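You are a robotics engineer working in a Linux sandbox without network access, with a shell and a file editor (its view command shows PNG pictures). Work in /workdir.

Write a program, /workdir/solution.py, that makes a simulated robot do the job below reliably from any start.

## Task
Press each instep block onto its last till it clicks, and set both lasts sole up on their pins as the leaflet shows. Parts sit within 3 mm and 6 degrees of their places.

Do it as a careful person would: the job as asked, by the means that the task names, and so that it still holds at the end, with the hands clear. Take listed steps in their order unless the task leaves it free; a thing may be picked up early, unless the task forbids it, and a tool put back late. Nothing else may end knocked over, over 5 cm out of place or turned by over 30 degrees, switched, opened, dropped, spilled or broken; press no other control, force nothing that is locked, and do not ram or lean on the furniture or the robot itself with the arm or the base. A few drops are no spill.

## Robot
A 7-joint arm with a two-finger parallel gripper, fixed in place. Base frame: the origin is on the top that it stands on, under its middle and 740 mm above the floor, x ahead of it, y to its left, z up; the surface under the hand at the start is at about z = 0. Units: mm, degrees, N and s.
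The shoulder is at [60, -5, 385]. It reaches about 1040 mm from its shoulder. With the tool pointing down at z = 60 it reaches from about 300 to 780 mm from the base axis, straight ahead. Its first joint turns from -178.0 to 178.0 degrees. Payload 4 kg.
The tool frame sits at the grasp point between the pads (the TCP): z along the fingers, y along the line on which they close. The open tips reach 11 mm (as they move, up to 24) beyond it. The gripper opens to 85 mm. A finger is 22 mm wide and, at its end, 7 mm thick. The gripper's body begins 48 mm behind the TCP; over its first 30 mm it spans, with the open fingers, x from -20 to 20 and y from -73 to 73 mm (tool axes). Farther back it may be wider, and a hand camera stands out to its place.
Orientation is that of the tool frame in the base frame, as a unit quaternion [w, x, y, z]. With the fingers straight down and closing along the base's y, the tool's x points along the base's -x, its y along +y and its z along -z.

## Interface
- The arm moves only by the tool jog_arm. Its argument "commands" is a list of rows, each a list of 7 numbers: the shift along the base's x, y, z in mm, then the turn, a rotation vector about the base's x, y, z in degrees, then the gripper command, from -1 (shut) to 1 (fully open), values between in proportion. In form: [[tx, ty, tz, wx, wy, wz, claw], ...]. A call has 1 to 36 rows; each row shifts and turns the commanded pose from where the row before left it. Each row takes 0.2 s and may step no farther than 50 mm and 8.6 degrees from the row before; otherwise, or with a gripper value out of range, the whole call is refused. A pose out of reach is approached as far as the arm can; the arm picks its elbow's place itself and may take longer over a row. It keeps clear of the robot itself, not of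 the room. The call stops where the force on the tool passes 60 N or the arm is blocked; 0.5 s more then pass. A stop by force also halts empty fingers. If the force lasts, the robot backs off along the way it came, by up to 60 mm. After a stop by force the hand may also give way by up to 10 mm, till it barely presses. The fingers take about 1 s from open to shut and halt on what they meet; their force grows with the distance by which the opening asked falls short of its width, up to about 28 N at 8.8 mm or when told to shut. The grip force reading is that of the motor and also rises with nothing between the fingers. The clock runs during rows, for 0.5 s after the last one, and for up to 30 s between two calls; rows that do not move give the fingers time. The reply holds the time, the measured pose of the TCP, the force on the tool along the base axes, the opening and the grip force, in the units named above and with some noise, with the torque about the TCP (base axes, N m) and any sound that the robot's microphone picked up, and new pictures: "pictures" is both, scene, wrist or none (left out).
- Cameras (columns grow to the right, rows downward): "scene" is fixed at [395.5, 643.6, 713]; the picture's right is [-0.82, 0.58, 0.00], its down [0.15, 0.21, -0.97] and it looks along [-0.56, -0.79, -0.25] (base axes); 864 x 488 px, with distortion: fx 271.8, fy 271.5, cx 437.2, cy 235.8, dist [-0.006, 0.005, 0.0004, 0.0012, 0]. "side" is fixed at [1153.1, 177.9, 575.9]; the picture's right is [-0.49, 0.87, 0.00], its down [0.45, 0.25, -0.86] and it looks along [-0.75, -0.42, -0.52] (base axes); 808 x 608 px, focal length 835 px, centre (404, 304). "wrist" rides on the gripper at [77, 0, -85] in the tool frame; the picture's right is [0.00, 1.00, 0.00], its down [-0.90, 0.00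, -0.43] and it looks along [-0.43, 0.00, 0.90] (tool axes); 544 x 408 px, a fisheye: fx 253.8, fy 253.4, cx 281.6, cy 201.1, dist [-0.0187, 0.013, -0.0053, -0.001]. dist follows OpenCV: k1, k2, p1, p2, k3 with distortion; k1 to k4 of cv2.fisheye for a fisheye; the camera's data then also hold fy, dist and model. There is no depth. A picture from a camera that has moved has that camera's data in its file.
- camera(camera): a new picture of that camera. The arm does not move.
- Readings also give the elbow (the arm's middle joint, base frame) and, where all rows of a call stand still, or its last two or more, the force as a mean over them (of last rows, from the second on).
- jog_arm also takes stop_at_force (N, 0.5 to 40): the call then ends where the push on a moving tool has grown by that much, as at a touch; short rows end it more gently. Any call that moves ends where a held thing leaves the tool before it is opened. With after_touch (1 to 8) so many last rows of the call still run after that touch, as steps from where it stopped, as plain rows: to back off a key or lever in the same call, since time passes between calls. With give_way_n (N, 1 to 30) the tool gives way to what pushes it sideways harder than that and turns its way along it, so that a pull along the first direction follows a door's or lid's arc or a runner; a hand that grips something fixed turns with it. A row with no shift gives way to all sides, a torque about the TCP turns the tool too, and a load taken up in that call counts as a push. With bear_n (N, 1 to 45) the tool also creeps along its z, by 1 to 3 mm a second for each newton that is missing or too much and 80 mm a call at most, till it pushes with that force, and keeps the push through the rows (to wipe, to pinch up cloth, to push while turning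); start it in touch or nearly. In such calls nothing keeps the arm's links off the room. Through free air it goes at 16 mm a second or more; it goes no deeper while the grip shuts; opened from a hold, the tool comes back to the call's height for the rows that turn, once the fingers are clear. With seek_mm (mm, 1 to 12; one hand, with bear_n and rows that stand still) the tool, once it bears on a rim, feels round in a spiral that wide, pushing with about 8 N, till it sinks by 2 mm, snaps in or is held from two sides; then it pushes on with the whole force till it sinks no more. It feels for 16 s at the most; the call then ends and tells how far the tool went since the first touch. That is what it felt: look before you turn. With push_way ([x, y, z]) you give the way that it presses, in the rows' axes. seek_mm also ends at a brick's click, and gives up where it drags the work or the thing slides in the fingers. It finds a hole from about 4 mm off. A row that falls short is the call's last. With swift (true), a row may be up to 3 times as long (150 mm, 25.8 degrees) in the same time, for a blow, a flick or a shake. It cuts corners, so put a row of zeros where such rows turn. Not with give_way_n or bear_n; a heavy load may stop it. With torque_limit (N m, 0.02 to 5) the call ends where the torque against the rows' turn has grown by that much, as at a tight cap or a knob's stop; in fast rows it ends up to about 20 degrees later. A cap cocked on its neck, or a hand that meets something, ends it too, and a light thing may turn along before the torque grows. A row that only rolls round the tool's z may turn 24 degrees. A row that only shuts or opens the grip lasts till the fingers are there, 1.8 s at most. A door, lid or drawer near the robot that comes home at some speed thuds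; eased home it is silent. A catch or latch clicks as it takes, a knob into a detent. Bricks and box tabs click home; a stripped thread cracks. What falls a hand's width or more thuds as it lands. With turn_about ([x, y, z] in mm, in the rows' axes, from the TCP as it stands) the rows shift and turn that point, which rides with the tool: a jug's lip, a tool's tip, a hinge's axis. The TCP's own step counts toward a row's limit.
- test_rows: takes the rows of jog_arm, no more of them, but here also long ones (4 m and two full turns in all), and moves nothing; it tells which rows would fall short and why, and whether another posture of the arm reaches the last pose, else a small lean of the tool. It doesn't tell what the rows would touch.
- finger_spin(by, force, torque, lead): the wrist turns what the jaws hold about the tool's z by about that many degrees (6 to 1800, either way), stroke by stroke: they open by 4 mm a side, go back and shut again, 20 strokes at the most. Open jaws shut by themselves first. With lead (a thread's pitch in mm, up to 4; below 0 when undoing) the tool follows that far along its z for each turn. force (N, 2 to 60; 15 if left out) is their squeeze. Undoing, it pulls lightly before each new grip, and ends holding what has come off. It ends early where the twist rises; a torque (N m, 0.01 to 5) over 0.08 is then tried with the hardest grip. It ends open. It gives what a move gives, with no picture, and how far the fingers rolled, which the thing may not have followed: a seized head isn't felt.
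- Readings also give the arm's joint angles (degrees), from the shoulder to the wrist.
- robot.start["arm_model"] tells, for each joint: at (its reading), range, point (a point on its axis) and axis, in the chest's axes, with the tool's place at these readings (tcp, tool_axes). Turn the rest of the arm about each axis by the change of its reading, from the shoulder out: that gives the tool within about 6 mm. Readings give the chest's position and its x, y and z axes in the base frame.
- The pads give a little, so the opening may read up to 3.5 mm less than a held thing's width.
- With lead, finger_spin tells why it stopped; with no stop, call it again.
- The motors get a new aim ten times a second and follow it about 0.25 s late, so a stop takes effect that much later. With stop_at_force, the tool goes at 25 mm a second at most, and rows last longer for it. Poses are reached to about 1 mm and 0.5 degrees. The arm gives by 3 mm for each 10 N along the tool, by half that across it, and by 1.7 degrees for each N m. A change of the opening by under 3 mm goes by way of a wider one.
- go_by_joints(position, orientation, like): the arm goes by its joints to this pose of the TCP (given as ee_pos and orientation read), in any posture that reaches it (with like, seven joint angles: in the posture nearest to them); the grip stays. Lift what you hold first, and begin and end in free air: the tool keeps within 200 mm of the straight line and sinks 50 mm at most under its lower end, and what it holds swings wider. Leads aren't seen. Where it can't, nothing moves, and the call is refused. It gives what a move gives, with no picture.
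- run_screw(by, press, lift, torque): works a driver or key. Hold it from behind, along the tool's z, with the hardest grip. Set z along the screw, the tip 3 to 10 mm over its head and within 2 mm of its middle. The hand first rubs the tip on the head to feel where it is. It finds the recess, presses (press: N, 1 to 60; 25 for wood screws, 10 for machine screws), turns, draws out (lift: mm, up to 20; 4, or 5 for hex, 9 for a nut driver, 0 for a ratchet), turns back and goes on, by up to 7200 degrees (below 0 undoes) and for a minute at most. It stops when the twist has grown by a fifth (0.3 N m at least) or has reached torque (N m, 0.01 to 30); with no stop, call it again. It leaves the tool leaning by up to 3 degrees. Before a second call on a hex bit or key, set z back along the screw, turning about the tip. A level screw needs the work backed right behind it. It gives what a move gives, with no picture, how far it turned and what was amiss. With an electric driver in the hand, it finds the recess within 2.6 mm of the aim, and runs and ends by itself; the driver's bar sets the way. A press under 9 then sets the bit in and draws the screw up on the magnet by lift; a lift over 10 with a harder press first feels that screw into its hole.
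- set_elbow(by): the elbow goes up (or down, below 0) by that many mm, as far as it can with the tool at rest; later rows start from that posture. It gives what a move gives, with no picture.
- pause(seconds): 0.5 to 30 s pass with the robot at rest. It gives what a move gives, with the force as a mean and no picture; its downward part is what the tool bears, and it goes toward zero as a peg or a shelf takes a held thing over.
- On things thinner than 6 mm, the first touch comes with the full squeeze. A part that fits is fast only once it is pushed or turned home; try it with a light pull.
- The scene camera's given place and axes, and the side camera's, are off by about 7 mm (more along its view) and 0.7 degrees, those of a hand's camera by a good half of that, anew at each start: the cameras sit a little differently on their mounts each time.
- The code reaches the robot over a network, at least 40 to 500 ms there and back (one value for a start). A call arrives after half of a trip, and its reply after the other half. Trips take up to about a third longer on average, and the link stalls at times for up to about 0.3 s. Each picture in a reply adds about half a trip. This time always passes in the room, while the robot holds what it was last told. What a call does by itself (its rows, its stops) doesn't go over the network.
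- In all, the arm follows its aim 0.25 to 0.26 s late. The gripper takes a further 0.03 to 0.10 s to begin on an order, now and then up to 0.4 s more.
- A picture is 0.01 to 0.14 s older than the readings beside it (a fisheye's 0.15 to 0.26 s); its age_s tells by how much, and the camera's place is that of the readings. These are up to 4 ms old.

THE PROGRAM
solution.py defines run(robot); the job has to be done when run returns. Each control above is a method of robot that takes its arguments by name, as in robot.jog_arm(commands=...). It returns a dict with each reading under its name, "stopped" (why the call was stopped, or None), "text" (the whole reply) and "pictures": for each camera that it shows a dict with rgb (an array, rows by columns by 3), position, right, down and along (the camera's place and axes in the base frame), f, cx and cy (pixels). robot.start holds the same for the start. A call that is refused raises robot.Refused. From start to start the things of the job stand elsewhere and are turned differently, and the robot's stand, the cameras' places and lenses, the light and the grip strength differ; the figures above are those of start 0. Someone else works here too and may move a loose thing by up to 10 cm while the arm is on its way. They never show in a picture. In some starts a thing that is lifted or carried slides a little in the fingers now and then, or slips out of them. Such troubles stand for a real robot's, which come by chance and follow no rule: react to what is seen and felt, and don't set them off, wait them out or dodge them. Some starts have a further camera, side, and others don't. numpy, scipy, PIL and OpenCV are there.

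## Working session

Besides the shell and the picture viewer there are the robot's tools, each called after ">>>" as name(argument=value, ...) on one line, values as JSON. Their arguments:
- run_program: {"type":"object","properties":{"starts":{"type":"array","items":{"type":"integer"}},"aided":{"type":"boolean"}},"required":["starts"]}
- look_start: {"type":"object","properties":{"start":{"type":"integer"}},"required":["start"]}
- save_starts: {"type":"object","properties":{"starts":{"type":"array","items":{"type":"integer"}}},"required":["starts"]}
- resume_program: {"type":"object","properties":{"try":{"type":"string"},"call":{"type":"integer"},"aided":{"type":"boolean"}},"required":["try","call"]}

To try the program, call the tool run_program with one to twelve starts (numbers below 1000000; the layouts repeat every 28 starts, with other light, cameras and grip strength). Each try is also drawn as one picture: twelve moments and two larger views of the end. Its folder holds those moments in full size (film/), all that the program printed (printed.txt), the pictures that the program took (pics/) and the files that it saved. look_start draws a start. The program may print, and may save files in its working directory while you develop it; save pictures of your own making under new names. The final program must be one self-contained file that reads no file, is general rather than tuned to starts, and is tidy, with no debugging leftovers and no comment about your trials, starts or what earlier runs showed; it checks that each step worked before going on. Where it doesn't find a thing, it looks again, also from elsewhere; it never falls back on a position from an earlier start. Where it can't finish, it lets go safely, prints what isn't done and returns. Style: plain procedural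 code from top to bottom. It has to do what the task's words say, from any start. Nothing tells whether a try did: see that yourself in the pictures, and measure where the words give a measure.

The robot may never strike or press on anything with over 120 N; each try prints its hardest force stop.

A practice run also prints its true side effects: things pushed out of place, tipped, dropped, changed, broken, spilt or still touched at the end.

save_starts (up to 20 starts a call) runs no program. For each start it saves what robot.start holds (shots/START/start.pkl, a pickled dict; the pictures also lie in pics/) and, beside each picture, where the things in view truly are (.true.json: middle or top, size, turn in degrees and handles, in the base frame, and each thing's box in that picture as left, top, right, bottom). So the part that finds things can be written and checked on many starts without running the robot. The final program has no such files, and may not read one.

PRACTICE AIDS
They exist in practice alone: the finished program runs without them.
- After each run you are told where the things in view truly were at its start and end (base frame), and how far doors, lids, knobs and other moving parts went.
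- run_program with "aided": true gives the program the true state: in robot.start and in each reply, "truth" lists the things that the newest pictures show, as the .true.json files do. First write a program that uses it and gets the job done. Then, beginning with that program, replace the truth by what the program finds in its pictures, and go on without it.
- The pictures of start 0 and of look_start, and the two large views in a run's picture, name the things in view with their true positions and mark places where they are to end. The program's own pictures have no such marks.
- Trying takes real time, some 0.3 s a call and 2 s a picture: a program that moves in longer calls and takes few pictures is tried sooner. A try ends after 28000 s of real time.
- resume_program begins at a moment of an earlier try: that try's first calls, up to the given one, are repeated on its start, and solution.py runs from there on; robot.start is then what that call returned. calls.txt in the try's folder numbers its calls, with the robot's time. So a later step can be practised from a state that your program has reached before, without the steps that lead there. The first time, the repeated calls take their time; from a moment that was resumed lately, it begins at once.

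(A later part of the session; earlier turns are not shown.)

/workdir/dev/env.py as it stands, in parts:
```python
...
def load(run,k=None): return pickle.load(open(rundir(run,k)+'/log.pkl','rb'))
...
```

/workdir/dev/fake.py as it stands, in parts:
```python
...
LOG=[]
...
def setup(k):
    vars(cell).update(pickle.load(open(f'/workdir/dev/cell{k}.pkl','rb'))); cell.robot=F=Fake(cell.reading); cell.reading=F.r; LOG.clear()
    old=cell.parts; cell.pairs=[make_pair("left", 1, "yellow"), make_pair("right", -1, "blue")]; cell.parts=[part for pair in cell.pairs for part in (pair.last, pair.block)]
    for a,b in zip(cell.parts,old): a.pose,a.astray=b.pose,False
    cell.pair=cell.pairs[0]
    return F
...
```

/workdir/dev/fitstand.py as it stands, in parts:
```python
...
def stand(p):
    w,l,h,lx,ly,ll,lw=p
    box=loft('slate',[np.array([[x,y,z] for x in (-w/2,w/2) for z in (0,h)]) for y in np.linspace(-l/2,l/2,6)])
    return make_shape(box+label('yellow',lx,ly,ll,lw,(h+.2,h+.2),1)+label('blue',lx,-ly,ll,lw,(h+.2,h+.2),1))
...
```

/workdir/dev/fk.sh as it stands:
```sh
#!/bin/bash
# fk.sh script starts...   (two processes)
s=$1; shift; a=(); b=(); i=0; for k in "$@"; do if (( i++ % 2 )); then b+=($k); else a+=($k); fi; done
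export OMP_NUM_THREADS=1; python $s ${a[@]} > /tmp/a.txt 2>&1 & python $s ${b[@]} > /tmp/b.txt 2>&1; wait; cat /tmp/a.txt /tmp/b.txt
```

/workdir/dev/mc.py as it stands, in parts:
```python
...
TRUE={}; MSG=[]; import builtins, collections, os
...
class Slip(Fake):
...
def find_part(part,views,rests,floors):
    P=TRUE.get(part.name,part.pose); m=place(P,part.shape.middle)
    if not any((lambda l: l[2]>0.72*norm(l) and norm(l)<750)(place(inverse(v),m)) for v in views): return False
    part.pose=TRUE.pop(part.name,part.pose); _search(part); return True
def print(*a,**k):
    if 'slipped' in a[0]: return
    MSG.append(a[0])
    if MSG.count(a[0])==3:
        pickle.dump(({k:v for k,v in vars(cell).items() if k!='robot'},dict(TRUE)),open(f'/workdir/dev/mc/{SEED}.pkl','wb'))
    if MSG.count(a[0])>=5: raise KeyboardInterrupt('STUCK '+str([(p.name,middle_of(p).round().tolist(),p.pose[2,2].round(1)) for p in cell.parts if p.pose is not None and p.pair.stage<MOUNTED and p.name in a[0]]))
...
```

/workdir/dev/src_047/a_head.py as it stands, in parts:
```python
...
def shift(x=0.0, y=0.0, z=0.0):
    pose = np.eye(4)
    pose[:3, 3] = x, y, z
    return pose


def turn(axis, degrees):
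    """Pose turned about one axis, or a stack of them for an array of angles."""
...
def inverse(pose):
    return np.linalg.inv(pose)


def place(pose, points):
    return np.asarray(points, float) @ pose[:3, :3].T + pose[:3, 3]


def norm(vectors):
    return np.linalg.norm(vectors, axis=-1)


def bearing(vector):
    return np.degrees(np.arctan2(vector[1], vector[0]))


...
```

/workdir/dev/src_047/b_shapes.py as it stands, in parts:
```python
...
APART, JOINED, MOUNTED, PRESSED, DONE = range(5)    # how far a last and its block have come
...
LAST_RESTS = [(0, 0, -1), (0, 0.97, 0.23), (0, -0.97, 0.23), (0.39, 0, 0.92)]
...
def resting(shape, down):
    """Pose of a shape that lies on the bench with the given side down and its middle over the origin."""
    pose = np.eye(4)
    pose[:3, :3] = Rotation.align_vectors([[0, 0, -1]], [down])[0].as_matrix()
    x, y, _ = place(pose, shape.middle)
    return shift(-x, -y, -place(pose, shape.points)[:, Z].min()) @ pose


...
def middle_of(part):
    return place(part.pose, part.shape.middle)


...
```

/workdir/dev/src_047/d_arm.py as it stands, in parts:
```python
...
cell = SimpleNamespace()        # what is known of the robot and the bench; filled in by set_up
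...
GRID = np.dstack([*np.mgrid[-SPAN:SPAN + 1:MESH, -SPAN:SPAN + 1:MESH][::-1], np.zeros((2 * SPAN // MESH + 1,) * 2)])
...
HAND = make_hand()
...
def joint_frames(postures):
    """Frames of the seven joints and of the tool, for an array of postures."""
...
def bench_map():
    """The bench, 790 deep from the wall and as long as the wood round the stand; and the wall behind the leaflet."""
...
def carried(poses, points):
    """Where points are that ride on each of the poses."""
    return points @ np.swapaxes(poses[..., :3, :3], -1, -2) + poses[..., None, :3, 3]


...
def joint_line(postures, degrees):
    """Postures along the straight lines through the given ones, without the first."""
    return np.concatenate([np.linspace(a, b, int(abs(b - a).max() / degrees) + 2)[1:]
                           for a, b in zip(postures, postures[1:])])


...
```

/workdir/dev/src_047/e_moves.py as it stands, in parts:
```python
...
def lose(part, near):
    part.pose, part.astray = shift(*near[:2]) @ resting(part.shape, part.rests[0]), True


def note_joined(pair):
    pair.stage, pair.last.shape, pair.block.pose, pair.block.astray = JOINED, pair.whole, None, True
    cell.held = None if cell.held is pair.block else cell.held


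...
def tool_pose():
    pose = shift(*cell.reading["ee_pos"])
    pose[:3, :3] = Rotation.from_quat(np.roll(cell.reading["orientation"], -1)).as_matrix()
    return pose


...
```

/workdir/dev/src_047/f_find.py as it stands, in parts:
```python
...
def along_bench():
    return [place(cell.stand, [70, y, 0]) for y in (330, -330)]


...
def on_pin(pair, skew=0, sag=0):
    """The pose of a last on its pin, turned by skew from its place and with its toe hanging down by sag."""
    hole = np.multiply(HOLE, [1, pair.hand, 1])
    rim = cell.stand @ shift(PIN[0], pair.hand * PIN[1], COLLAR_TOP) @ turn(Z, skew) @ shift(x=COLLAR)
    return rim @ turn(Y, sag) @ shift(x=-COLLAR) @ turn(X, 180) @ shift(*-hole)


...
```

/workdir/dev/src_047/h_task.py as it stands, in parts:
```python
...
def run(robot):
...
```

View /workdir/dev/keep/047_start7042/film.png

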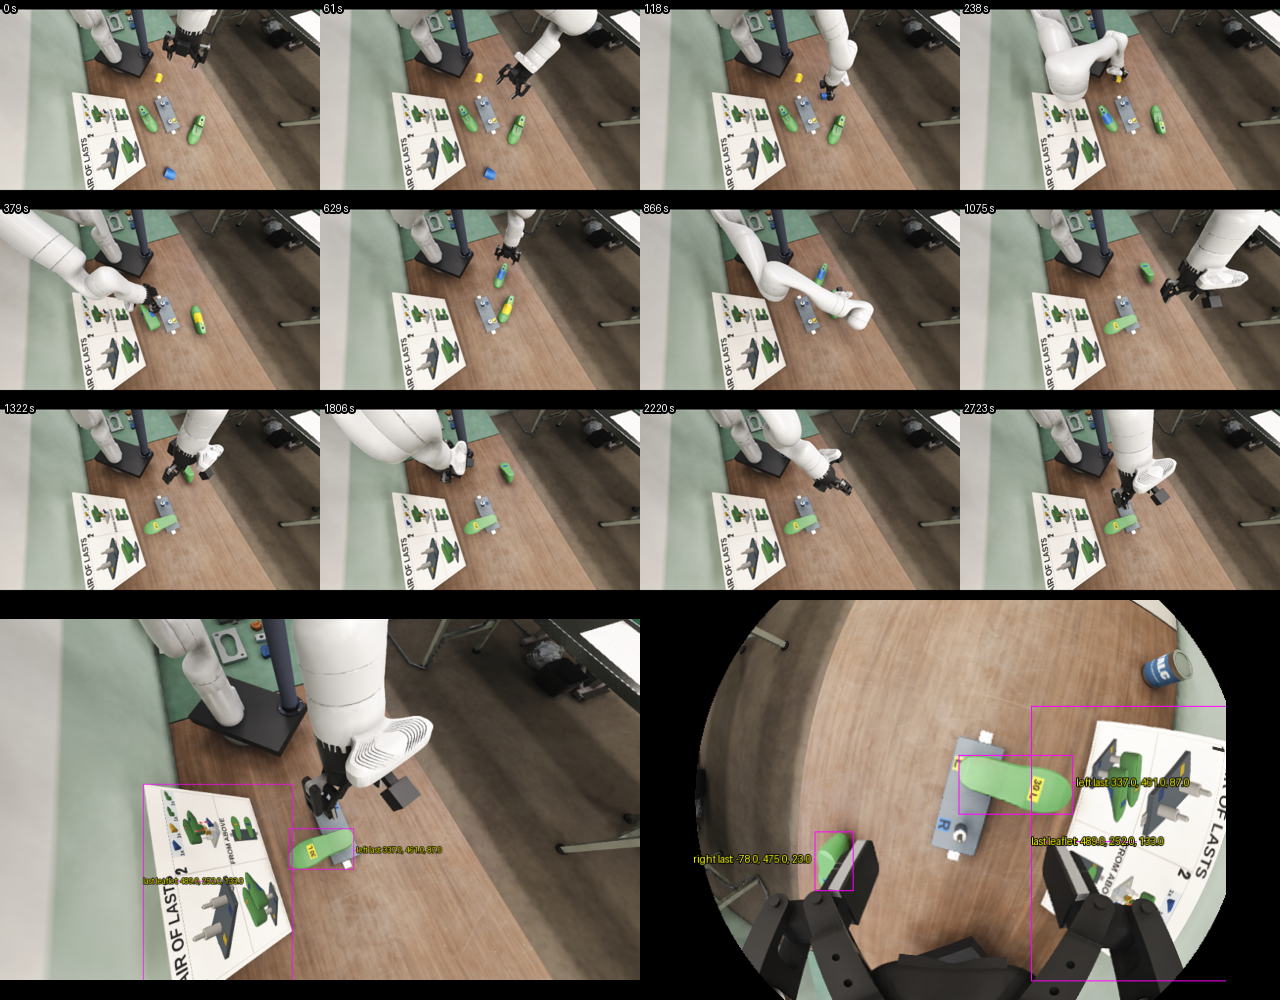

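```bash
cd /workdir; for f in g2 g3 g4 g5; do echo "--- $f"; cat dev/$f.py; done; echo; cat dev/mc.py; cat dev/t5.py
```

```text
--- g2
exec(open('/workdir/dev/env.py').read())
vars(cell).update(pickle.load(open('/workdir/dev/cell1.pkl','rb')))
cell.pairs=[make_pair("left", 1, "yellow"), make_pair("right", -1, "blue")]; cell.parts=[q for p in cell.pairs for q in (p.last,p.block)]; cell.held=None
L,R=cell.pairs
for p in cell.pairs: note_joined(p)
L.last.pose,L.last.astray=on_pin(L),False
pic=pickle.load(open('/workdir/shots/7029/start.pkl','rb'))['pictures']['wrist']
def view_at(tool):
    C=tool@CAMERA; v=make_view({**pic,'right':C[:3,1],'down':-C[:3,0],'along':C[:3,2]},C[:3,3],np.ones(3,np.float32)); v.blind=v.blind&False; return v
ims=[]
for x in (-20,20,60):
  for y in (170,200,230,260):
    out=[]
    for yaw in (-45,-30,-15,0):
        pose=cell.stand@shift(x,y)@turn(Z,yaw+180)@resting(R.whole,LAST_RESTS[3]); R.last.pose=pose
        for g in PIN_GRIPS:
            v=view_at(pick_stroke(pose@g)[0]); b=blinded(v,R.last); c=draw_shape(v,cell.mount,R.whole,pose)[0]>0
            s=(b.blind&c).sum()/c.sum(); out.append('%.2f'%s)
            if s>0.3 and len(ims)<4: ims.append(np.dstack([b.blind*160,c*200,c*0]).astype(np.uint8))
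        out.append('|')
    print(x,y,*out)
if ims: sheet(ims,2)
--- g3
exec(open('/workdir/dev/g2.py').read().split('ims=[]')[0])
B=cv2.imread('/workdir/v/b7029.png')[...,::-1]
def th(r,c): return cv2.resize(np.ascontiguousarray(B[r*180:(r+1)*180,c*240:(c+1)*240]),(544,408),interpolation=cv2.INTER_CUBIC)
S,_=pickle.load(open(rundir(45,7029)+'/states.pkl','rb')); s=S[max(S)]; cell.mount,cell.stand,cell.leaflet=s['mount'],s['stand'],s['leaflet']
ims=[]
for (r,c),g in (((4,2),0),((4,5),0),((5,0),0),((6,1),1),((6,7),2)):
    pose=cell.stand@shift(40,215)@turn(Z,152)@resting(R.whole,LAST_RESTS[3]); R.last.pose=pose
    C=pick_stroke(pose@PIN_GRIPS[g])[0]@CAMERA
    v=make_view({**pic,'rgb':th(r,c),'right':C[:3,1],'down':-C[:3,0],'along':C[:3,2]},C[:3,3],np.ones(3,np.float32))
    for name,w in (('blinded',blinded(v,R.last)),('plain',v)):
        for reaches in ((16,8,4,2,2),(4,2,2)):
            p,sup=fit([w],cell.mount,R.whole,pose,LYING_ANYHOW,reaches)
            print((r,c),name,reaches,'%.2f'%sup,step_between(pose,p),is_near(pose,p,15,12),bool(is_genuine(R.last,[w],p)))
    if (r,c) in((4,2),(6,7)):
        b=blinded(v,R.last); im=plain(v,[(R.whole,pose)],cell.mount); im[b.blind]=im[b.blind]//2+np.uint8([100,0,0]); ims.append(im)
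sheet(ims,2)
--- g4
exec(open('/workdir/dev/env.py').read())
A=np.array([0.9,1.0,1.1,1.2,1.3,1.4,1.6])
for p in sorted(glob.glob('/workdir/shots/*/start.pkl'),key=lambda p:int(p.split('/')[-2])):
    w=pickle.load(open(p,'rb'))['pictures']['wrist']; v=SimpleNamespace(dist=w['dist'])
    lit=np.argwhere(cv2.medianBlur(np.asarray(w['rgb']).max(axis=2),5)>25)
    print(p.split('/')[-2],w['f'],w['dist'],(A*lens_gain(v,A)*w['f']).round(),'lit radius %.0f'%norm(lit-[w['cy'],w['cx']]).max())
--- g5
exec(open('/workdir/dev/g3.py').read().split('ims=[]\nfor (r,c)')[0])
pose=cell.stand@shift(40,215)@turn(Z,-28)@resting(R.whole,LAST_RESTS[3]); R.last.pose=pose
C=pick_stroke(pose@PIN_GRIPS[0])[0]@CAMERA
v=make_view({**pic,'rgb':th(4,2),'right':C[:3,1],'down':-C[:3,0],'along':C[:3,2]},C[:3,3],np.ones(3,np.float32))
a,h,px=draw_shape(v,cell.mount,LEAFLET,cell.leaflet); b=draw_shape(v,cell.mount,L.whole,L.last.pose)[0]
loc=place(inverse(v.pose@cell.mount)@cell.leaflet,LEAFLET.points)
print('leaflet pixel radius',norm(px-v.centre).min(),norm(px-v.centre).max(),'depth',loc[:,Z].min(),loc[:,Z].max())
print('nearest to backward axis',np.degrees(np.arctan2(norm(loc[:,:2]),-loc[:,Z])).min())
sheet([np.dstack([(m>0)*255]*3).astype(np.uint8) for m in (a,b,v.blind)],3)

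# random slips in the kinematic stand-in: mc.py seeds...
_argv=__import__('sys').argv; __name__='x'
src=open('/workdir/dev/fake.py').read()
exec(src.replace("def search(part):","def _search(part):"))
TRUE={}; MSG=[]; import builtins, collections, os
def true_map(skip):
    H=np.maximum(height_map(FOOT,I4),height_map(STAND,cell.stand)); L=height_map(LEAFLET,cell.leaflet); H=np.maximum(H,L)
    bench,wall=bench_map(); H=np.maximum(H,wall*2000.)
    for p in cell.parts:
        P=TRUE.get(p.name,p.pose)
        if p is not skip and P is not None and p.pair.stage<MOUNTED: H=np.maximum(H,height_map(p.shape,P))
    return H,bench
def land(part,at,z,sig=None):
    H,bench=true_map(part); last='last' in part.name
    sig=sig or ((70 if last else 50) if z>65 else 28)
    down=part.rests[R.choice(4,p=[.42,.23,.23,.12]) if last else R.choice(5,p=[.8,.04,.03,.03,.1])]
    c=at[:2]+R.normal(0,sig,2); A=turn(Z,R.uniform(0,360))@resting(part.shape,down)
    off=np.array(sorted(product(range(-200,201,5),repeat=2),key=lambda d:d[0]**2+d[1]**2))
    for d in off:
        P=shift(*(c+d))@A
        if read_map(H,place(P,part.shape.points)).max()==0 and not (H[height_map(part.shape,P)>0]>0).any(): break
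    if not read_map(bench,P[:3,3]+place(A,part.shape.middle)-A[:3,3]): raise KeyboardInterrupt('FELL OFF at %s'%c.round())
    TRUE[part.name]=P; LOG.append('SLIP')
class Slip(Fake):
    def jog_arm(s,commands,**k):
        rows=np.array(commands); w=(norm(rows[:,:3])>0.1).sum()
        if cell.held and not k.get('stop_at_force') and R.random()<P*min(w/30+.15,1)*(w>0):
            n=R.integers(1,len(rows)+1); r=Fake.jog_arm(s,commands[:n]); land(cell.held,r['ee_pos'],r['ee_pos'][2]); return {**r,'finger_gap':0}
        return Fake.jog_arm(s,commands)
    def go_by_joints(s,**k):
        r=Fake.go_by_joints(s,**k)
        if cell.held and R.random()<P/4: land(cell.held,r['ee_pos'],r['ee_pos'][2],100); return {**r,'finger_gap':0}
        return r
Fake0=Fake
def look(): return tool_pose()@CAMERA
def skew_on_pin(p,v): return None
def find_part(part,views,rests,floors):
    P=TRUE.get(part.name,part.pose); m=place(P,part.shape.middle)
    if not any((lambda l: l[2]>0.72*norm(l) and norm(l)<750)(place(inverse(v),m)) for v in views): return False
    part.pose=TRUE.pop(part.name,part.pose); _search(part); return True
def print(*a,**k):
    if 'slipped' in a[0]: return
    MSG.append(a[0])
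    if MSG.count(a[0])==3:
        pickle.dump(({k:v for k,v in vars(cell).items() if k!='robot'},dict(TRUE)),open(f'/workdir/dev/mc/{SEED}.pkl','wb'))
    if MSG.count(a[0])>=5: raise KeyboardInterrupt('STUCK '+str([(p.name,middle_of(p).round().tolist(),p.pose[2,2].round(1)) for p in cell.parts if p.pose is not None and p.pair.stage<MOUNTED and p.name in a[0]]))
os.makedirs('/workdir/dev/mc',exist_ok=True)
if _argv[0].endswith('mc.py'):
  for SEED in map(int,_argv[1:]):
    R=np.random.default_rng(SEED); P=0.4; TRUE.clear(); MSG.clear(); F=setup(SEED%28); F.__class__=Slip; t=time.time(); end='ok'
    try: run(F)
    except KeyboardInterrupt as e: end=str(e)
    builtins.print(SEED,SEED%28,end,'slips',LOG.count('SLIP'),'joints',LOG.count('JOINTS'),'drag',LOG.count('DRAG'),'unm',LOG.count('UNMOUNT'),'moves',sum(l.startswith('move') for l in LOG),'calls',F.n,dict(collections.Counter(MSG)),'%.0fs'%(time.time()-t),flush=True)
exec(open('/workdir/dev/env.py').read())
trace=lambda *a:0
for k in map(int,sys.argv[1:]):
    log=surveylog(k); set_up(Replay(log)); V=logviews(log); S=find_stand(V); cell.verbose=False
    cell.mount=calibrate(V,S[:3,3]); cell.stand,s=fit(V,cell.mount,STAND,S,LYING_FLAT,(14,7,3,2))
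    cell.leaflet=find_leaflet(V); T=truth(k); t0=time.time()
    for v in V: note_wood(v); T.update({t['name']:t for t in v.reply['truth']})
    note_footprint(STAND,cell.stand); note_footprint(LEAFLET,cell.leaflet)
    t=T['last leaflet']; out='%2d %.2f %.2f leaf %s %.0f'%(k,s,bearing(cell.stand[:,0]),place(inverse(cell.leaflet),t['centre'])[:2].round(),wrap(t['yaw']+90-bearing(cell.leaflet[:,0])))
    for part in cell.parts:
        t=T[part.name.replace('block','instep block')]
        p=find_part(part,V[::-1],part.rests[:1])
        if p is not None: note_found(part,p); out+=' | %s %.1f'%(place(inverse(part.pose),t['centre'])[:2].round(1),wrap(t['yaw']+90-bearing(part.pose[:,0])))
        else: out+=' | MISSING'
    print(out,'%.1fs'%(time.time()-t0),flush=True)
    cell.robot=None; cell.reading={kk:v for kk,v in cell.reading.items() if kk!='pictures'}
    pickle.dump(vars(cell),open(f'/workdir/dev/cell{k}.pkl','wb'))
```

```bash
cd /workdir; cat src/c_vision.py
```

```text
# ---------------------------------------------------------------- pictures

# Leeway of a fit: shifts along and turns about x, y and z.
LYING_FLAT = np.array([30, 30, 0.05, 0.02, 0.02, 30])
LYING_ANYHOW = np.array([30, 30, 3, 12, 12, 30])
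IN_HAND = np.array([6, 1, 6, 2, 8, 3])
ON_PIN = np.array([3, 3, 0.3, 0.5, 2, 20])


def colour_masks(rgb):
    hue, saturation, value = cv2.split(cv2.cvtColor(cv2.GaussianBlur(rgb, (0, 0), 0.7), cv2.COLOR_RGB2HSV))
    masks = {name: (abs(wrap(hue - mid)) < width) & (saturation > low) & (saturation <= high) & (value > dark)
             for name, (mid, width, low, high, dark) in COLOURS.items()}
    masks["blue"] |= masks["slate"] & (saturation * value > 58)     # blue that glare has made pale
    masks["slate"] = (masks["slate"] | masks["grey"]) & ~masks["blue"]
    return value, masks


def white_balance(picture):
    """Channel gains that give the wooden bench its usual tint."""
    rgb = np.asarray(picture["rgb"], np.float32)
    gains = np.ones(3, np.float32)
    for _ in range(3):
        wood = rgb[colour_masks(rgb * gains)[1]["wood"]] + 1
        if len(wood) > 3000:
            gains = np.float32(WOOD_TINT / np.median(wood / wood[:, 1:2], axis=0))
    return gains


def make_view(picture, position, gains):
    """A hand-camera picture with its pose, a mask and a contrast map for each colour, and where fingers blind it."""
    u, _, vt = np.linalg.svd(np.array([picture["right"], picture["down"], picture["along"]], float).T)
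    pose = shift(*position)
    pose[:3, :3] = u @ vt
    rgb = np.asarray(picture["rgb"], np.float32) * gains
    r, g, b = cv2.split(rgb)
    maps = {"green": np.minimum(g - r, g - b), "yellow": np.minimum(r, g) - b, "blue": b - r, "slate": b - r}
    value, masks = colour_masks(rgb)
    dark = (value < 0.35 * np.percentile(value, 70)) & ~masks["green"] & ~masks["blue"]
    blind = cv2.dilate(cv2.morphologyEx(np.uint8(dark), cv2.MORPH_OPEN, np.ones((13, 13))), np.ones((9, 9))) > 0
    return SimpleNamespace(rgb=rgb, pose=pose, maps=maps, masks=masks, value=value, blind=blind,
                           focal=np.array([picture["f"], picture["fy"]]),
                           centre=np.array([picture["cx"], picture["cy"]]), dist=picture["dist"])


def lens_gain(view, angle):
    return 1 + angle ** 2 * np.polyval(view.dist[::-1], angle ** 2)


def project(view, mount, points):
    """Pixels of base-frame points; mount is the camera's offset from its nominal place."""
    camera = view.pose @ mount
    local = (points - camera[:3, 3]) @ camera[:3, :3]
    radius = np.hypot(local[..., 0], local[..., 1]) + 1e-9
    angle = np.minimum(np.arctan2(radius, local[..., 2]), 1.6)
    return view.centre + view.focal * local[..., :2] * (angle * lens_gain(view, angle) / radius)[..., None]


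def at_height(view, mount, pixels, height):
    """Where the rays through pixels meet a level plane; rays that miss it end far away."""
    flat = (np.asarray(pixels, float) - view.centre) / view.focal
    angle = radius = norm(flat)[..., None] + 1e-9
    for _ in range(5):
        angle = radius / lens_gain(view, angle)
    camera = view.pose @ mount
    rays = np.concatenate([flat / radius * np.sin(angle), np.cos(angle)], axis=-1) @ camera[:3, :3].T
    return camera[:3, 3] + rays * (height - camera[Z, 3]) / np.minimum(rays[..., Z:], -0.01)


def sample(image, pixels):
    pixels = pixels.astype(np.float32)
    return cv2.remap(np.asarray(image, np.float32), pixels[..., 0], pixels[..., 1], cv2.INTER_LINEAR)


def draw_shape(view, mount, shape, pose):
    """Paint a shape's convex pieces from far to near, each with its colour's number, and list their hulls."""
    pixels = project(view, mount, place(pose, shape.points))
    camera = inverse(pose) @ view.pose @ mount
    sight = camera[:3, 3] - shape.middles
    distance = norm(sight)
    is_label = shape.facing != 0
    faces_away = is_label & (sight[:, Z] * shape.facing < 0.2 * distance)
    behind_camera = sight @ camera[:3, Z] > 0
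    canvas, hulls = np.zeros(view.value.shape, np.uint8), {}
    for k in np.argsort(1e4 * is_label - distance):
        if faces_away[k] or behind_camera[k]:
            continue
        colour, index = shape.pieces[k]
        hull = index[cv2.convexHull(pixels[index].astype(np.float32), returnPoints=False)[:, 0]]
        cv2.fillConvexPoly(canvas, np.round(pixels[hull] * 16).astype(np.int32), PAINT[colour], shift=4)
        hulls.setdefault(colour, []).append(hull)
    return canvas, hulls, pixels


def outline(view, mount, shape, pose):
    """For each colour, points of the shape on that colour's visible outline, their pixels and their normals."""
    canvas, hulls, pixels = draw_shape(view, mount, shape, pose)
    for colour in sorted(hulls.keys() & view.maps.keys()):
        first = np.concatenate(hulls[colour])
        second = np.concatenate([np.roll(hull, -1) for hull in hulls[colour]])
        side = pixels[second] - pixels[first]
        count = np.clip(np.round(norm(side) / 4), 1, 30).astype(int) * (norm(side) > 0.7)
        if not count.any():
            continue
        edge = np.repeat(np.arange(len(first)), count)
        share = np.concatenate([(np.arange(n) + 0.5) / n for n in count if n])[:, None]
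        points = shape.points[first[edge]] * (1 - share) + shape.points[second[edge]] * share
        at = project(view, mount, place(pose, points))
        normal = side[edge][:, ::-1] * [1, -1] / norm(side[edge])[:, None]
        inside, outside = sample(canvas == PAINT[colour], np.array([at - 2 * normal, at + 1.6 * normal]))
        keep = (inside > 0.5) & (outside < 0.3) & (at > 4).all(axis=1) & (at < np.flip(canvas.shape) - 5).all(axis=1)
        keep &= sample(view.blind, at[None])[0] < 0.5
        if keep.any():
            yield colour, points[keep], at[keep], normal[keep]


def find_edges(view, colour, at, normal, reach):
    """Offset along each normal to the nearest place where the colour ends, and whether there is one."""
    steps = np.arange(-reach - 3, reach + 3.1, 0.5)
    line = at[:, None] + normal[:, None] * steps[:, None]
    level, inside, bright = (sample(image, line) for image in (view.maps[colour], view.masks[colour], view.value))
    drop = (level[:, 4:-8] + level[:, 5:-7] - level[:, 7:-5] - level[:, 8:-4]) / 2
    ends = (inside[:, :-12] + inside[:, 2:-10] > 0.9) & (inside[:, 12:] < 0.5) & (drop > 4)
    ends &= bright[:, 12:] > np.maximum(0.3 * bright[:, :-12], 25)     # not a finger or a printed letter
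    ends[:, 1:-1] &= (drop[:, 1:-1] >= drop[:, :-2]) & (drop[:, 1:-1] > drop[:, 2:])
    ends[:, [0, -1]] = False
    merit = np.where(ends, drop / (1 + 3 * (steps[6:-6] / reach) ** 2), 0)
    best = np.clip(merit.argmax(axis=1), 1, merit.shape[1] - 2)
    rows = np.arange(len(at))
    before, peak, after = (drop[rows, best + k] for k in (-1, 0, 1))
    return steps[6:-6][best] + 0.25 * (after - before) / np.maximum(2 * peak - before - after, 1e-3), ends[rows, best]


def solve(errors, step, leeway, scale):
    """One round of robust least squares from step; leeway says how far from zero each unknown may be."""
    base = errors(step)
    slopes = np.array([(errors(step + 0.01 * unit) - base) / 0.01 for unit in np.eye(len(step))])
    change = np.zeros(len(step))
    for spread in scale * np.array([6, 3, 2, 1, 1, 1]):
        weighted = slopes / (1 + ((base + change @ slopes) / spread) ** 2)
        change = -np.linalg.solve(weighted @ slopes.T + np.diag(leeway ** -2.0), weighted @ base + step / leeway ** 2)
    return step + change


def fit(views, mount, shape, pose, leeway, reaches=(9, 5, 3, 2), axes=np.eye(4)):
    """Move a shape till its outline lies on the pictures' edges; gives the pose and the share that does."""
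    pivot = axes.copy()
    pivot[:3, 3] = place(pose, shape.middle)
    local = inverse(pivot) @ pose

    def errors(step):
        moved = pivot @ nudge(step) @ local
        return np.concatenate([((project(view, mount, place(moved, points)) - edge) * normal).sum(axis=1)
                               for view, points, edge, normal in matches])

    step = np.zeros(6)
    for reach in reaches:
        matches, total = [], 0
        for view in views:
            for colour, points, at, normal in outline(view, mount, shape, pivot @ nudge(step) @ local):
                offset, found = find_edges(view, colour, at, normal, reach)
                matches.append((view, points[found], (at + normal * offset[:, None])[found], normal[found]))
                total += len(at)
        if sum(len(match[1]) for match in matches) < 10:
            return pose, 0.0
        step = solve(errors, step, leeway, reach / 5)
    return pivot @ nudge(step) @ local, (abs(errors(step)) < 0.9).sum() / total


def centroid(mask):
    moments = cv2.moments(mask, binaryImage=True)
    return np.array([moments["m10"], moments["m01"]]) / max(moments["m00"], 1), moments["m00"]


def blobs_in(view, mount, shape, mask):
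    """The near blobs of a mask; one as large as two such shapes that touch is also given cut in halves."""
    mask = cv2.morphologyEx(np.uint8(mask & ~view.blind), cv2.MORPH_OPEN, np.ones((3, 3)))
    count, numbers = cv2.connectedComponents(cv2.morphologyEx(mask, cv2.MORPH_CLOSE, np.ones((5, 5))))
    for number in range(1, count):
        blob = np.uint8(numbers == number)
        centre, area = centroid(blob)
        spot = at_height(view, mount, centre, 20)
        if area < 90 or norm(spot - view.pose[:3, 3]) > 800:
            continue
        yield blob
        size = np.count_nonzero(draw_shape(view, mount, shape, shift(*spot[:2]) @ resting(shape, (0, 0, -1)))[0])
        if 1.4 * size < area < 3 * size:
            offsets = np.dstack(np.indices(blob.shape)[::-1]) - centre
            yield from (blob * (offsets @ way > 0) for way in turn(Z, np.arange(0, 360, 45))[:, :2, X])


def detect(views, mount, shape, attitudes, mask):
    """For each blob in a mask of the first view, the (pose, support) of the shape that suits all views best."""
    for blob in blobs_in(views[0], mount, shape, mask):
        guesses = [guess for rest in attitudes for guess in guess_poses(views[0], mount, shape, rest, blob)]
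        fits = [fit(views[:1], mount, shape, pose, LYING_ANYHOW) for overlap, pose in guesses if overlap > 0.5]
        fits = [fit(views, mount, shape, pose, LYING_ANYHOW) for pose, support in fits if support > 0.5]
        if fits:
            pose, support = max(fits, key=lambda item: item[1])
            middle = place(pose, shape.middle)
            flat = shift(*middle[:2]) @ turn(Z, bearing(pose[:, X])) @ resting(shape, (0, 0, -1))
            is_flat = pose[Z, Z] > 0.98 and norm(place(flat, shape.middle) - middle) < 8
            upright = fit(views, mount, shape, flat, LYING_FLAT) if is_flat else (None, 0)
            yield upright if upright[1] > max(support - 0.1, 0.5) else (pose, support)


def guess_poses(view, mount, shape, rest, blob):
    """Centre the shape on a blob at every turn; gives (overlap, pose) for the turns that beat their neighbours."""
    centre, area = centroid(blob)
    height = np.percentile(place(rest, shape.points)[:, Z], 45)
    spot = at_height(view, mount, centre, height)
    guesses = []
    for yaw in range(0, 360, 15):
        pose = shift(*spot[:2]) @ turn(Z, yaw) @ rest
        canvas = draw_shape(view, mount, shape, pose)[0]
        drawn, size = centroid(canvas)
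        if not 0.3 < area / max(size, 1) < 2.5:
            return []
        moved = cv2.warpAffine(canvas, np.c_[np.eye(2), centre - drawn], blob.shape[::-1], flags=cv2.INTER_NEAREST)
        common = np.count_nonzero(moved * blob)
        guesses.append((common / (area + size - common), shift(*(spot - at_height(view, mount, drawn, height))) @ pose))
    return [guess for k, guess in enumerate(guesses) if guess[0] >= max(guesses[k - 1][0], guesses[k - 23][0])]


def wood_grain(view, mount, points):
    """The bench's grain at a grid of points, and where a patch of it can be used."""
    pixels = project(view, mount, points)
    shade = sample(np.log(view.rgb.sum(axis=2) + 10), pixels)
    usable = sample(cv2.blur(view.masks["wood"].astype(np.float32), (5, 5)), pixels) > 0.7
    usable &= norm(points - view.pose[:3, 3]) < 1.9 * view.pose[Z, 3]
    return (cv2.GaussianBlur(shade, (0, 0), 1) - cv2.GaussianBlur(shade, (0, 0), 5),
            cv2.erode(usable.astype(np.uint8), np.ones((41, 41)), borderValue=0))


def match_patch(first, second, row, column, reach, half=14):
    """How far a patch of one grain picture lies off in another, and how sharply each way; or None."""
    wide = half + reach
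    if min(row, column) < wide or max(row, column) + wide >= len(first):
        return None
    scores = cv2.matchTemplate(second[row - wide:row + wide + 1, column - wide:column + wide + 1],
                               first[row - half:row + half + 1, column - half:column + half + 1], cv2.TM_CCOEFF_NORMED)
    _, best, _, (u, v) = cv2.minMaxLoc(scores)
    if best < 0.6 or min(u, v) == 0 or max(u, v) == 2 * reach:
        return None
    near = scores[v - 1:v + 2, u - 1:u + 2]
    twist = (near[0, 2] + near[2, 0] - near[0, 0] - near[2, 2]) / 4
    curve = np.array([[2 * best - near[1, 0] - near[1, 2], twist], [twist, 2 * best - near[0, 1] - near[2, 1]]])
    if np.linalg.eigvalsh(curve)[0] < 0.003:
        return None
    fraction = np.linalg.solve(curve, [near[1, 2] - near[1, 0], near[2, 1] - near[0, 1]]) / 2
    return np.array([u, v]) - reach + fraction, np.linalg.cholesky(10 * curve)


def calibrate(views, centre):
    """The camera's offset from its nominal place at which the wood's grain coincides in all views."""
    span = np.arange(-220.0, 220)
    points = np.dstack([*np.meshgrid(span + centre[X], span + centre[Y]), np.zeros((len(span), len(span)))])

    def errors(step):
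        return np.concatenate([np.einsum("ni,nij->nj", (at_height(a, nudge(step), here, 0)
                                                        - at_height(b, nudge(step), there, 0))[:, :2], sharp).ravel()
                               for a, b, here, there, sharp in matches])

    step = np.zeros(6)
    for reach in (18, 5, 3):
        mount, matches = nudge(step), []
        grains = [(view, *wood_grain(view, mount, points)) for view in views]
        for (a, first, usable_a), (b, second, usable_b) in combinations(grains, 2):
            patches = [(points[row, column], match_patch(first, second, row, column, reach))
                       for row, column in 20 * np.argwhere((usable_a & usable_b)[::20, ::20])]
            patches = [(point, point + [*match[0], 0], match[1]) for point, match in patches if match]
            if patches:
                here, there, sharp = map(np.array, zip(*patches))
                matches.append((a, b, project(a, mount, here), project(b, mount, there), sharp))
        if sum(len(match[2]) for match in matches) < 60:
            return None
        step = solve(errors, step, np.array([10, 10, 10, 1, 1, 1.0]), 0.3)
    return nudge(step)
```

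```bash
cd /workdir; nproc; python - <<'E'
s=open('dev/mc.py').read()
s=s.replace("class Slip(Fake):","class Slippy(Fake):").replace("F.__class__=Slip;","F.__class__=Slippy;")
a=s.index("def find_part"); b=s.index("def print")
s=s[:a]+'''def find_part(part,views,rests,floors,decoys=()):
    P=TRUE.get(part.name,part.pose); m=place(P,part.shape.middle)
    if any(norm(m-d)<70 for d in decoys): return None
    if not any((lambda l: l[2]>0.72*norm(l) and norm(l)<750)(place(inverse(v),m)) for v in views): return None
    return P
def note_found(part,pose):
    part.pose=pose; TRUE.pop(part.name,None); _search(part)
'''+s[b:]
open('dev/mc.py','w').write(s)
E
cat > dev/k1.py <<'E'
# a last lying near the mast: k1.py seeds
import sys
_a=sys.argv; sys.argv=['k1']; exec(open('/workdir/dev/mc.py').read()); sys.argv=_a
def mast_gap(Q):
    Fr=joint_frames(Q); s,e,w=(Fr[:,k,:3,3] for k in (1,3,5)); t=np.linspace(0,1,12)[:,None,None]
    arm=np.concatenate([s+(e-s)*t,e+(w-e)*t]).transpose(1,0,2); hand=carried(Fr[:,7],HAND)
    d=lambda P: np.hypot(norm(P[...,:2]-[-55,165]),np.maximum(P[...,2]-1050,0))
    bear=np.degrees(np.arctan2(hand[...,1]-cell.shoulder[1],hand[...,0]-cell.shoulder[0]))
    up=(s+(e-s)*t).transpose(1,0,2)
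    own=norm(hand[:,:,None]-up[:,None]).min()
    return d(arm).min(), d(hand).min(), abs(bear).max(), own
class Watch(Slippy):
    worst=None
    def note(s,Q):
        g=mast_gap(Q); s.worst=g if s.worst is None else (min(s.worst[0],g[0]),min(s.worst[1],g[1]),max(s.worst[2],g[2]),min(s.worst[3],g[3]))
    def jog_arm(s,commands,**k):
        q=s.q; r=Slippy.jog_arm(s,commands,**k); s.note(s.q[None]); return r
    def go_by_joints(s,**k):
        q=s.q; r=Slippy.go_by_joints(s,**k); s.note(joint_line([q,s.q],4)); return r
def case(k,x,y,yaw,rest,seed=0,p=0):
    global R,P,SEED
    SEED=seed; R=np.random.default_rng(seed); P=p; TRUE.clear(); MSG.clear(); F=setup(k); F.__class__=Watch; t=time.time(); end='ok'
    Lp,Rp=cell.pairs
    for pr in cell.pairs: note_joined(pr)
    Lp.stage=DONE; Lp.last.pose=on_pin(Lp)
    Pz=shift(x,y)@turn(Z,yaw)@resting(Rp.whole,LAST_RESTS[rest])
    TRUE[Rp.last.name]=Pz; lose(Rp.last,np.array([x,y,0])+R.normal(0,50,3))
    try: run(F)
    except KeyboardInterrupt as e: end=str(e)
    builtins.print(seed,k,(x,y,yaw,rest),end,[p.stage for p in cell.pairs],'worst',np.round(F.worst),'joints',LOG.count('JOINTS'),'drag',LOG.count('DRAG'),'calls',F.n,dict(collections.Counter(MSG)),'%.0fs'%(time.time()-t),flush=True)
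if sys.argv[0].endswith('k1.py'):
    for s in map(int,sys.argv[1:]): case(14,-78,475,(36,216)[s%2],3,s)
E
bash dev/fk.sh dev/k1.py 0 1 2 3 4 5 6 7
```

```text
2
Traceback (most recent call last):
  File "/workdir/dev/k1.py", line 32, in <module>
    for s in map(int,sys.argv[1:]): case(14,-78,475,(36,216)[s%2],3,s)
                                    ~~~~^^^^^^^^^^^^^^^^^^^^^^^^^^^^^^
  File "/workdir/dev/k1.py", line 28, in case
    try: run(F)
         ~~~^^^
  File "/workdir/src/h_task.py", line 261, in run
    if not attempt([join, mount, press_home, check][pair.stage], pair):
           ~~~~~~~^^^^^^^^^^^^^^^^^^^^^^^^^^^^^^^^^^^^^^^^^^^^^^^^^^^^
  File "/workdir/src/h_task.py", line 235, in attempt
    step(*arguments)
    ~~~~^^^^^^^^^^^^
  File "/workdir/src/h_task.py", line 111, in mount
    find_strays(pair)
    ~~~~~~~~~~~^^^^^^
  File "/workdir/src/f_find.py", line 223, in find_strays
    search(part)
    ~~~~~~^^^^^^
  File "/workdir/src/f_find.py", line 211, in search
    spot = look_for(part, target, distance, 60 * (k > 0), decoys)
  File "/workdir/src/f_find.py", line 197, in look_for
    trace("seen", part, pose, max(norm(view.pose[:3, 3] - spot) for view in views))
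                              ~~~^^^^^^^^^^^^^^^^^^^^^^^^^^^^^^^^^^^^^^^^^^^^^^^^^
  File "/workdir/src/f_find.py", line 197, in <genexpr>
    trace("seen", part, pose, max(norm(view.pose[:3, 3] - spot) for view in views))
                                       ^^^^^^^^^
AttributeError: 'numpy.ndarray' object has no attribute 'pose'
Traceback (most recent call last):
  File "/workdir/dev/k1.py", line 32, in <module>
    for s in map(int,sys.argv[1:]): case(14,-78,475,(36,216)[s%2],3,s)
                                    ~~~~^^^^^^^^^^^^^^^^^^^^^^^^^^^^^^
  File "/workdir/dev/k1.py", line 28, in case
    try: run(F)
         ~~~^^^
  File "/workdir/src/h_task.py", line 261, in run
    if not attempt([join, mount, press_home, check][pair.stage], pair):
           ~~~~~~~^^^^^^^^^^^^^^^^^^^^^^^^^^^^^^^^^^^^^^^^^^^^^^^^^^^^
  File "/workdir/src/h_task.py", line 235, in attempt
    step(*arguments)
    ~~~~^^^^^^^^^^^^
  File "/workdir/src/h_task.py", line 111, in mount
    find_strays(pair)
    ~~~~~~~~~~~^^^^^^
  File "/workdir/src/f_find.py", line 223, in find_strays
    search(part)
    ~~~~~~^^^^^^
  File "/workdir/src/f_find.py", line 211, in search
    spot = look_for(part, target, distance, 60 * (k > 0), decoys)
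  File "/workdir/src/f_find.py", line 197, in look_for
    trace("seen", part, pose, max(norm(view.pose[:3, 3] - spot) for view in views))
                              ~~~^^^^^^^^^^^^^^^^^^^^^^^^^^^^^^^^^^^^^^^^^^^^^^^^^
  File "/workdir/src/f_find.py", line 197, in <genexpr>
    trace("seen", part, pose, max(norm(view.pose[:3, 3] - spot) for view in views))
                                       ^^^^^^^^^
AttributeError: 'numpy.ndarray' object has no attribute 'pose'
```

```bash
cd /workdir; cat > dev/k0.py <<'E'
exec(open('/workdir/dev/fake.py').read().split("if __name__")[0])
for k in range(28):
    F=setup(k); b=bench_map()[0]; G=GRID[b]; bear=bearing((G-cell.shoulder).T)
    print(k,'stand',cell.stand[:2,3].round(),'%.0f'%bearing(cell.stand[:,0]),'bearing %.0f'%bearing(cell.stand[:3,3]-cell.shoulder),'along',[('%.0f/%.0f'%(bearing(t-cell.shoulder),norm((t-cell.shoulder)[:2]))) for t in along_bench()],'parts',[int(bearing(middle_of(p)-cell.shoulder)) for p in cell.parts],'start %.0f'%bearing(tool_pose()[:3,3]-cell.shoulder))
E
python dev/k0.py
```

```text
0 stand [ 354. -250.] -90 bearing -40 along ['-27/701', '-96/322'] parts [-23, -51, -88, -17] start -21
1 stand [358.  74.] -45 bearing 14 along ['24/635', '-61/238'] parts [23, -65, -29, 2] start -8
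2 stand [321. -32.] -45 bearing -7 along ['16/565', '-76/324'] parts [7, -94, -54, 27] start -7
3 stand [ 355. -200.] -90 bearing -34 along ['-23/681', '-97/272'] parts [-30, -101, -65, -14] start 0
4 stand [ 456. -102.] 45 bearing -15 along ['40/278', '-23/737'] parts [26, -27, -16, 7] start -39
5 stand [322.  39.] -45 bearing 8 along ['22/588', '-72/257'] parts [29, -102, -27, 16] start -14
6 stand [ 455. -250.] -90 bearing -32 along ['-24/793', '-78/327'] parts [-23, -81, -63, -47] start -25
7 stand [ 455. -151.] -90 bearing -21 along ['-17/758', '-74/230'] parts [1, -82, -42, -18] start -16
8 stand [ 455. -200.] -90 bearing -27 along ['-20/774', '-76/278'] parts [-23, -40, -82, -9] start 4
9 stand [ 355. -250.] -90 bearing -40 along ['-27/702', '-96/322'] parts [-24, -99, -66, -28] start -69
10 stand [357.  75.] -45 bearing 14 along ['24/635', '-61/237'] parts [20, -74, -25, 14] start 12
11 stand [250. 305.] 0 bearing 58 along ['68/686', '-6/262'] parts [63, -11, 38, 74] start 6
12 stand [392.  39.] -45 bearing 7 along ['20/654', '-59/286'] parts [30, -19, -60, 17] start -15
13 stand [428.  75.] -45 bearing 12 along ['22/700', '-49/278'] parts [0, -66, -22, 26] start -44
14 stand [251. 463.] -45 bearing 68 along ['54/802', '88/180'] parts [72, 93, 53, 51] start 38
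15 stand [250. 405.] 0 bearing 65 along ['71/780', '16/271'] parts [65, 18, 41, 72] start 104
16 stand [427. 145.] -45 bearing 22 along ['27/729', '-37/230'] parts [28, -58, 3, 37] start 37
17 stand [250. 305.] 0 bearing 58 along ['68/686', '-5/262'] parts [68, -13, 24, 63] start 69
18 stand [428.  75.] -45 bearing 11 along ['22/700', '-49/278'] parts [19, -56, -21, 29] start -9
19 stand [ 454. -200.] -90 bearing -27 along ['-20/773', '-77/278'] parts [-30, -73, -48, -20] start -5
20 stand [495. 250.] 90 bearing 30 along ['72/337', '23/830'] parts [52, 14, 32, 84] start -12
21 stand [534. 181.] -45 bearing 21 along ['26/840', '-19/308'] parts [23, 6, 4, 33] start 11
22 stand [322. -32.] -45 bearing -7 along ['16/565', '-76/325'] parts [12, -87, -52, 19] start -14
23 stand [250. 305.] 0 bearing 58 along ['68/686', '-6/262'] parts [70, -16, 21, 83] start 81
24 stand [393.  39.] -45 bearing 7 along ['20/654', '-59/286'] parts [17, -69, -22, 28] start -36
25 stand [ 405. -150.] -90 bearing -24 along ['-18/710', '-86/221'] parts [-2, -97, -60, -14] start 17
26 stand [ 455. -200.] -90 bearing -27 along ['-20/774', '-76/278'] parts [-22, -82, -19, -18] start 9
27 stand [250. 305.] 0 bearing 58 along ['68/686', '-5/262'] parts [62, -43, 8, 66] start -2
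```

```bash
cd /workdir; sed -i 's/^def look(): return tool_pose()@CAMERA/def look(): return SimpleNamespace(pose=tool_pose()@CAMERA)/; s/place(inverse(v),m)/place(inverse(v.pose),m)/' dev/mc.py; bash dev/fk.sh dev/k1.py 0 1 2 3 4 5 6 7
```

```text
0 14 (-78, 475, 36, 3) ok [4, 4] worst [113. 157. 134. 255.] joints 1 drag 0 calls 35 {} 1s
2 14 (-78, 475, 36, 3) ok [4, 4] worst [113. 149. 134. 255.] joints 1 drag 0 calls 34 {} 1s
4 14 (-78, 475, 36, 3) ok [4, 4] worst [113. 155. 134. 255.] joints 1 drag 0 calls 35 {} 1s
6 14 (-78, 475, 36, 3) ok [4, 4] worst [113. 158. 134. 250.] joints 1 drag 0 calls 34 {} 1s
1 14 (-78, 475, 216, 3) ok [4, 4] worst [124. 255. 121. 260.] joints 0 drag 0 calls 29 {} 1s
3 14 (-78, 475, 216, 3) ok [4, 4] worst [128. 111. 123. 228.] joints 0 drag 0 calls 29 {} 1s
5 14 (-78, 475, 216, 3) ok [4, 4] worst [123. 172. 132. 261.] joints 0 drag 0 calls 29 {} 1s
7 14 (-78, 475, 216, 3) ok [4, 4] worst [131. 245. 124. 261.] joints 0 drag 0 calls 29 {} 1s
```

```bash
cd /workdir; cat dev/keep/047_start7042/pics/411_wrist.json; echo; python - <<'E'
import json,glob,numpy as np
fs=sorted(glob.glob('dev/keep/047_start7042/pics/*_wrist.json'),key=lambda f:int(f.split('/')[-1].split('_')[0]))
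for f in fs:
    n=int(f.split('/')[-1].split('_')[0])
    if 335<=n<=530 or n>930:
        j=json.load(open(f)); p=np.array(j['position']); a=np.array(j['along']); t=p-a*p[2]/a[2]
        print(n,p.round(),'target',t.round()[:2],'dist %.0f'%np.linalg.norm(t-p),'bear %.0f'%np.degrees(np.arctan2(p[1],p[0]-60)))
E
```

```text
{"position": [228.3, 586.9, 329.8], "right": [-0.4946, -0.8691, 0.0011], "down": [-0.8553, 0.4869, 0.1775], "along": [-0.1549, 0.0868, -0.9841], "f": 253.8, "cx": 281.6, "cy": 201.1, "fy": 253.4, "dist": [-0.0187, 0.013, -0.0053, -0.001], "model": "fisheye", "age_s": 0.191}
335 [  0. 534. 305.] target [153. 623.] dist 353 bear 96
339 [155. 564. 341.] target [126. 617.] dist 346 bear 80
343 [125. 599. 223.] target [119. 596.] dist 223 bear 84
357 [ 67. 570.  80.] target [3439.  577.] dist 3373 bear 89
369 [400. 398. 202.] target [216. 580.] dist 328 bear 50
381 [-38. 450. 222.] target [-43. 449.] dist 223 bear 102
391 [ 27. 610.  80.] target [3293.  612.] dist 3266 bear 93
405 [108. 483. 294.] target [193. 631.] dist 340 bear 84
411 [228. 587. 330.] target [176. 616.] dist 335 bear 74
414 [ 50. 398. 282.] target [-91. 480.] dist 326 bear 91
417 [247. 649. 448.] target [177. 609.] dist 456 bear 74
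423 [237. 519. 440.] target [178. 620.] dist 455 bear 71
431 [ 12. 463. 415.] target [255. 460.] dist 481 bear 96
437 [251. 379. 473.] target [250. 462.] dist 480 bear 63
439 [534. 406. 416.] target [533. 646.] dist 480 bear 41
445 [472. 539. 464.] target [533. 644.] dist 479 bear 53
448 [-52. 387. 416.] target [ 70. 177.] dist 482 bear 106
453 [175. 241. 463.] target [ 71. 179.] dist 479 bear 64
460 [251. 223. 416.] target [252. 461.] dist 479 bear 49
464 [127. 462. 463.] target [251. 463.] dist 480 bear 82
468 [472. 539. 464.] target [535. 645.] dist 480 bear 53
470 [534. 522. 464.] target [533. 646.] dist 480 bear 48
474 [-226.  349.  340.] target [ 69. 178.] dist 481 bear 129
479 [130. 287. 464.] target [ 70. 179.] dist 480 bear 76
481 [108. 482. 295.] target [193. 631.] dist 341 bear 84
489 [228. 587. 330.] target [176. 615.] dist 335 bear 74
492 [ 51. 399. 282.] target [-90. 479.] dist 325 bear 91
495 [246. 648. 448.] target [177. 610.] dist 455 bear 74
500 [238. 519. 440.] target [178. 619.] dist 455 bear 71
508 [ 12. 462. 416.] target [255. 463.] dist 482 bear 96
515 [252. 379. 473.] target [251. 463.] dist 480 bear 63
517 [534. 407. 416.] target [534. 645.] dist 479 bear 41
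522 [472. 539. 463.] target [533. 646.] dist 480 bear 53
525 [-51. 387. 416.] target [ 68. 177.] dist 481 bear 106
530 [175. 241. 463.] target [ 69. 180.] dist 479 bear 64
932 [471. 540. 464.] target [534. 646.] dist 480 bear 53
935 [ 56. 603. 320.] target [-36. 443.] dist 369 bear 90
939 [ 48. 434. 350.] target [-31. 481.] dist 362 bear 92
970 [-226.   10.  339.] target [ 70. 181.] dist 481 bear 178
974 [-129. -161.  276.] target [ 69. 179.] dist 480 bear -139
1084 [276. 299. 416.] target [ 68. 178.] dist 480 bear 54
1086 [ 68. 419. 415.] target [ 68. 176.] dist 481 bear 89
1088 [-78. 624. 283.] target [-79. 460.] dist 328 bear 102
1092 [ -1. 474. 313.] target [-85. 474.] dist 324 bear 97
1113 [357. 496. 350.] target [326. 441.] dist 356 bear 59
1118 [472. 539. 245.] target [259. 416.] dist 347 bear 53
1120 [293. 535. 472.] target [252. 462.] dist 480 bear 66
```

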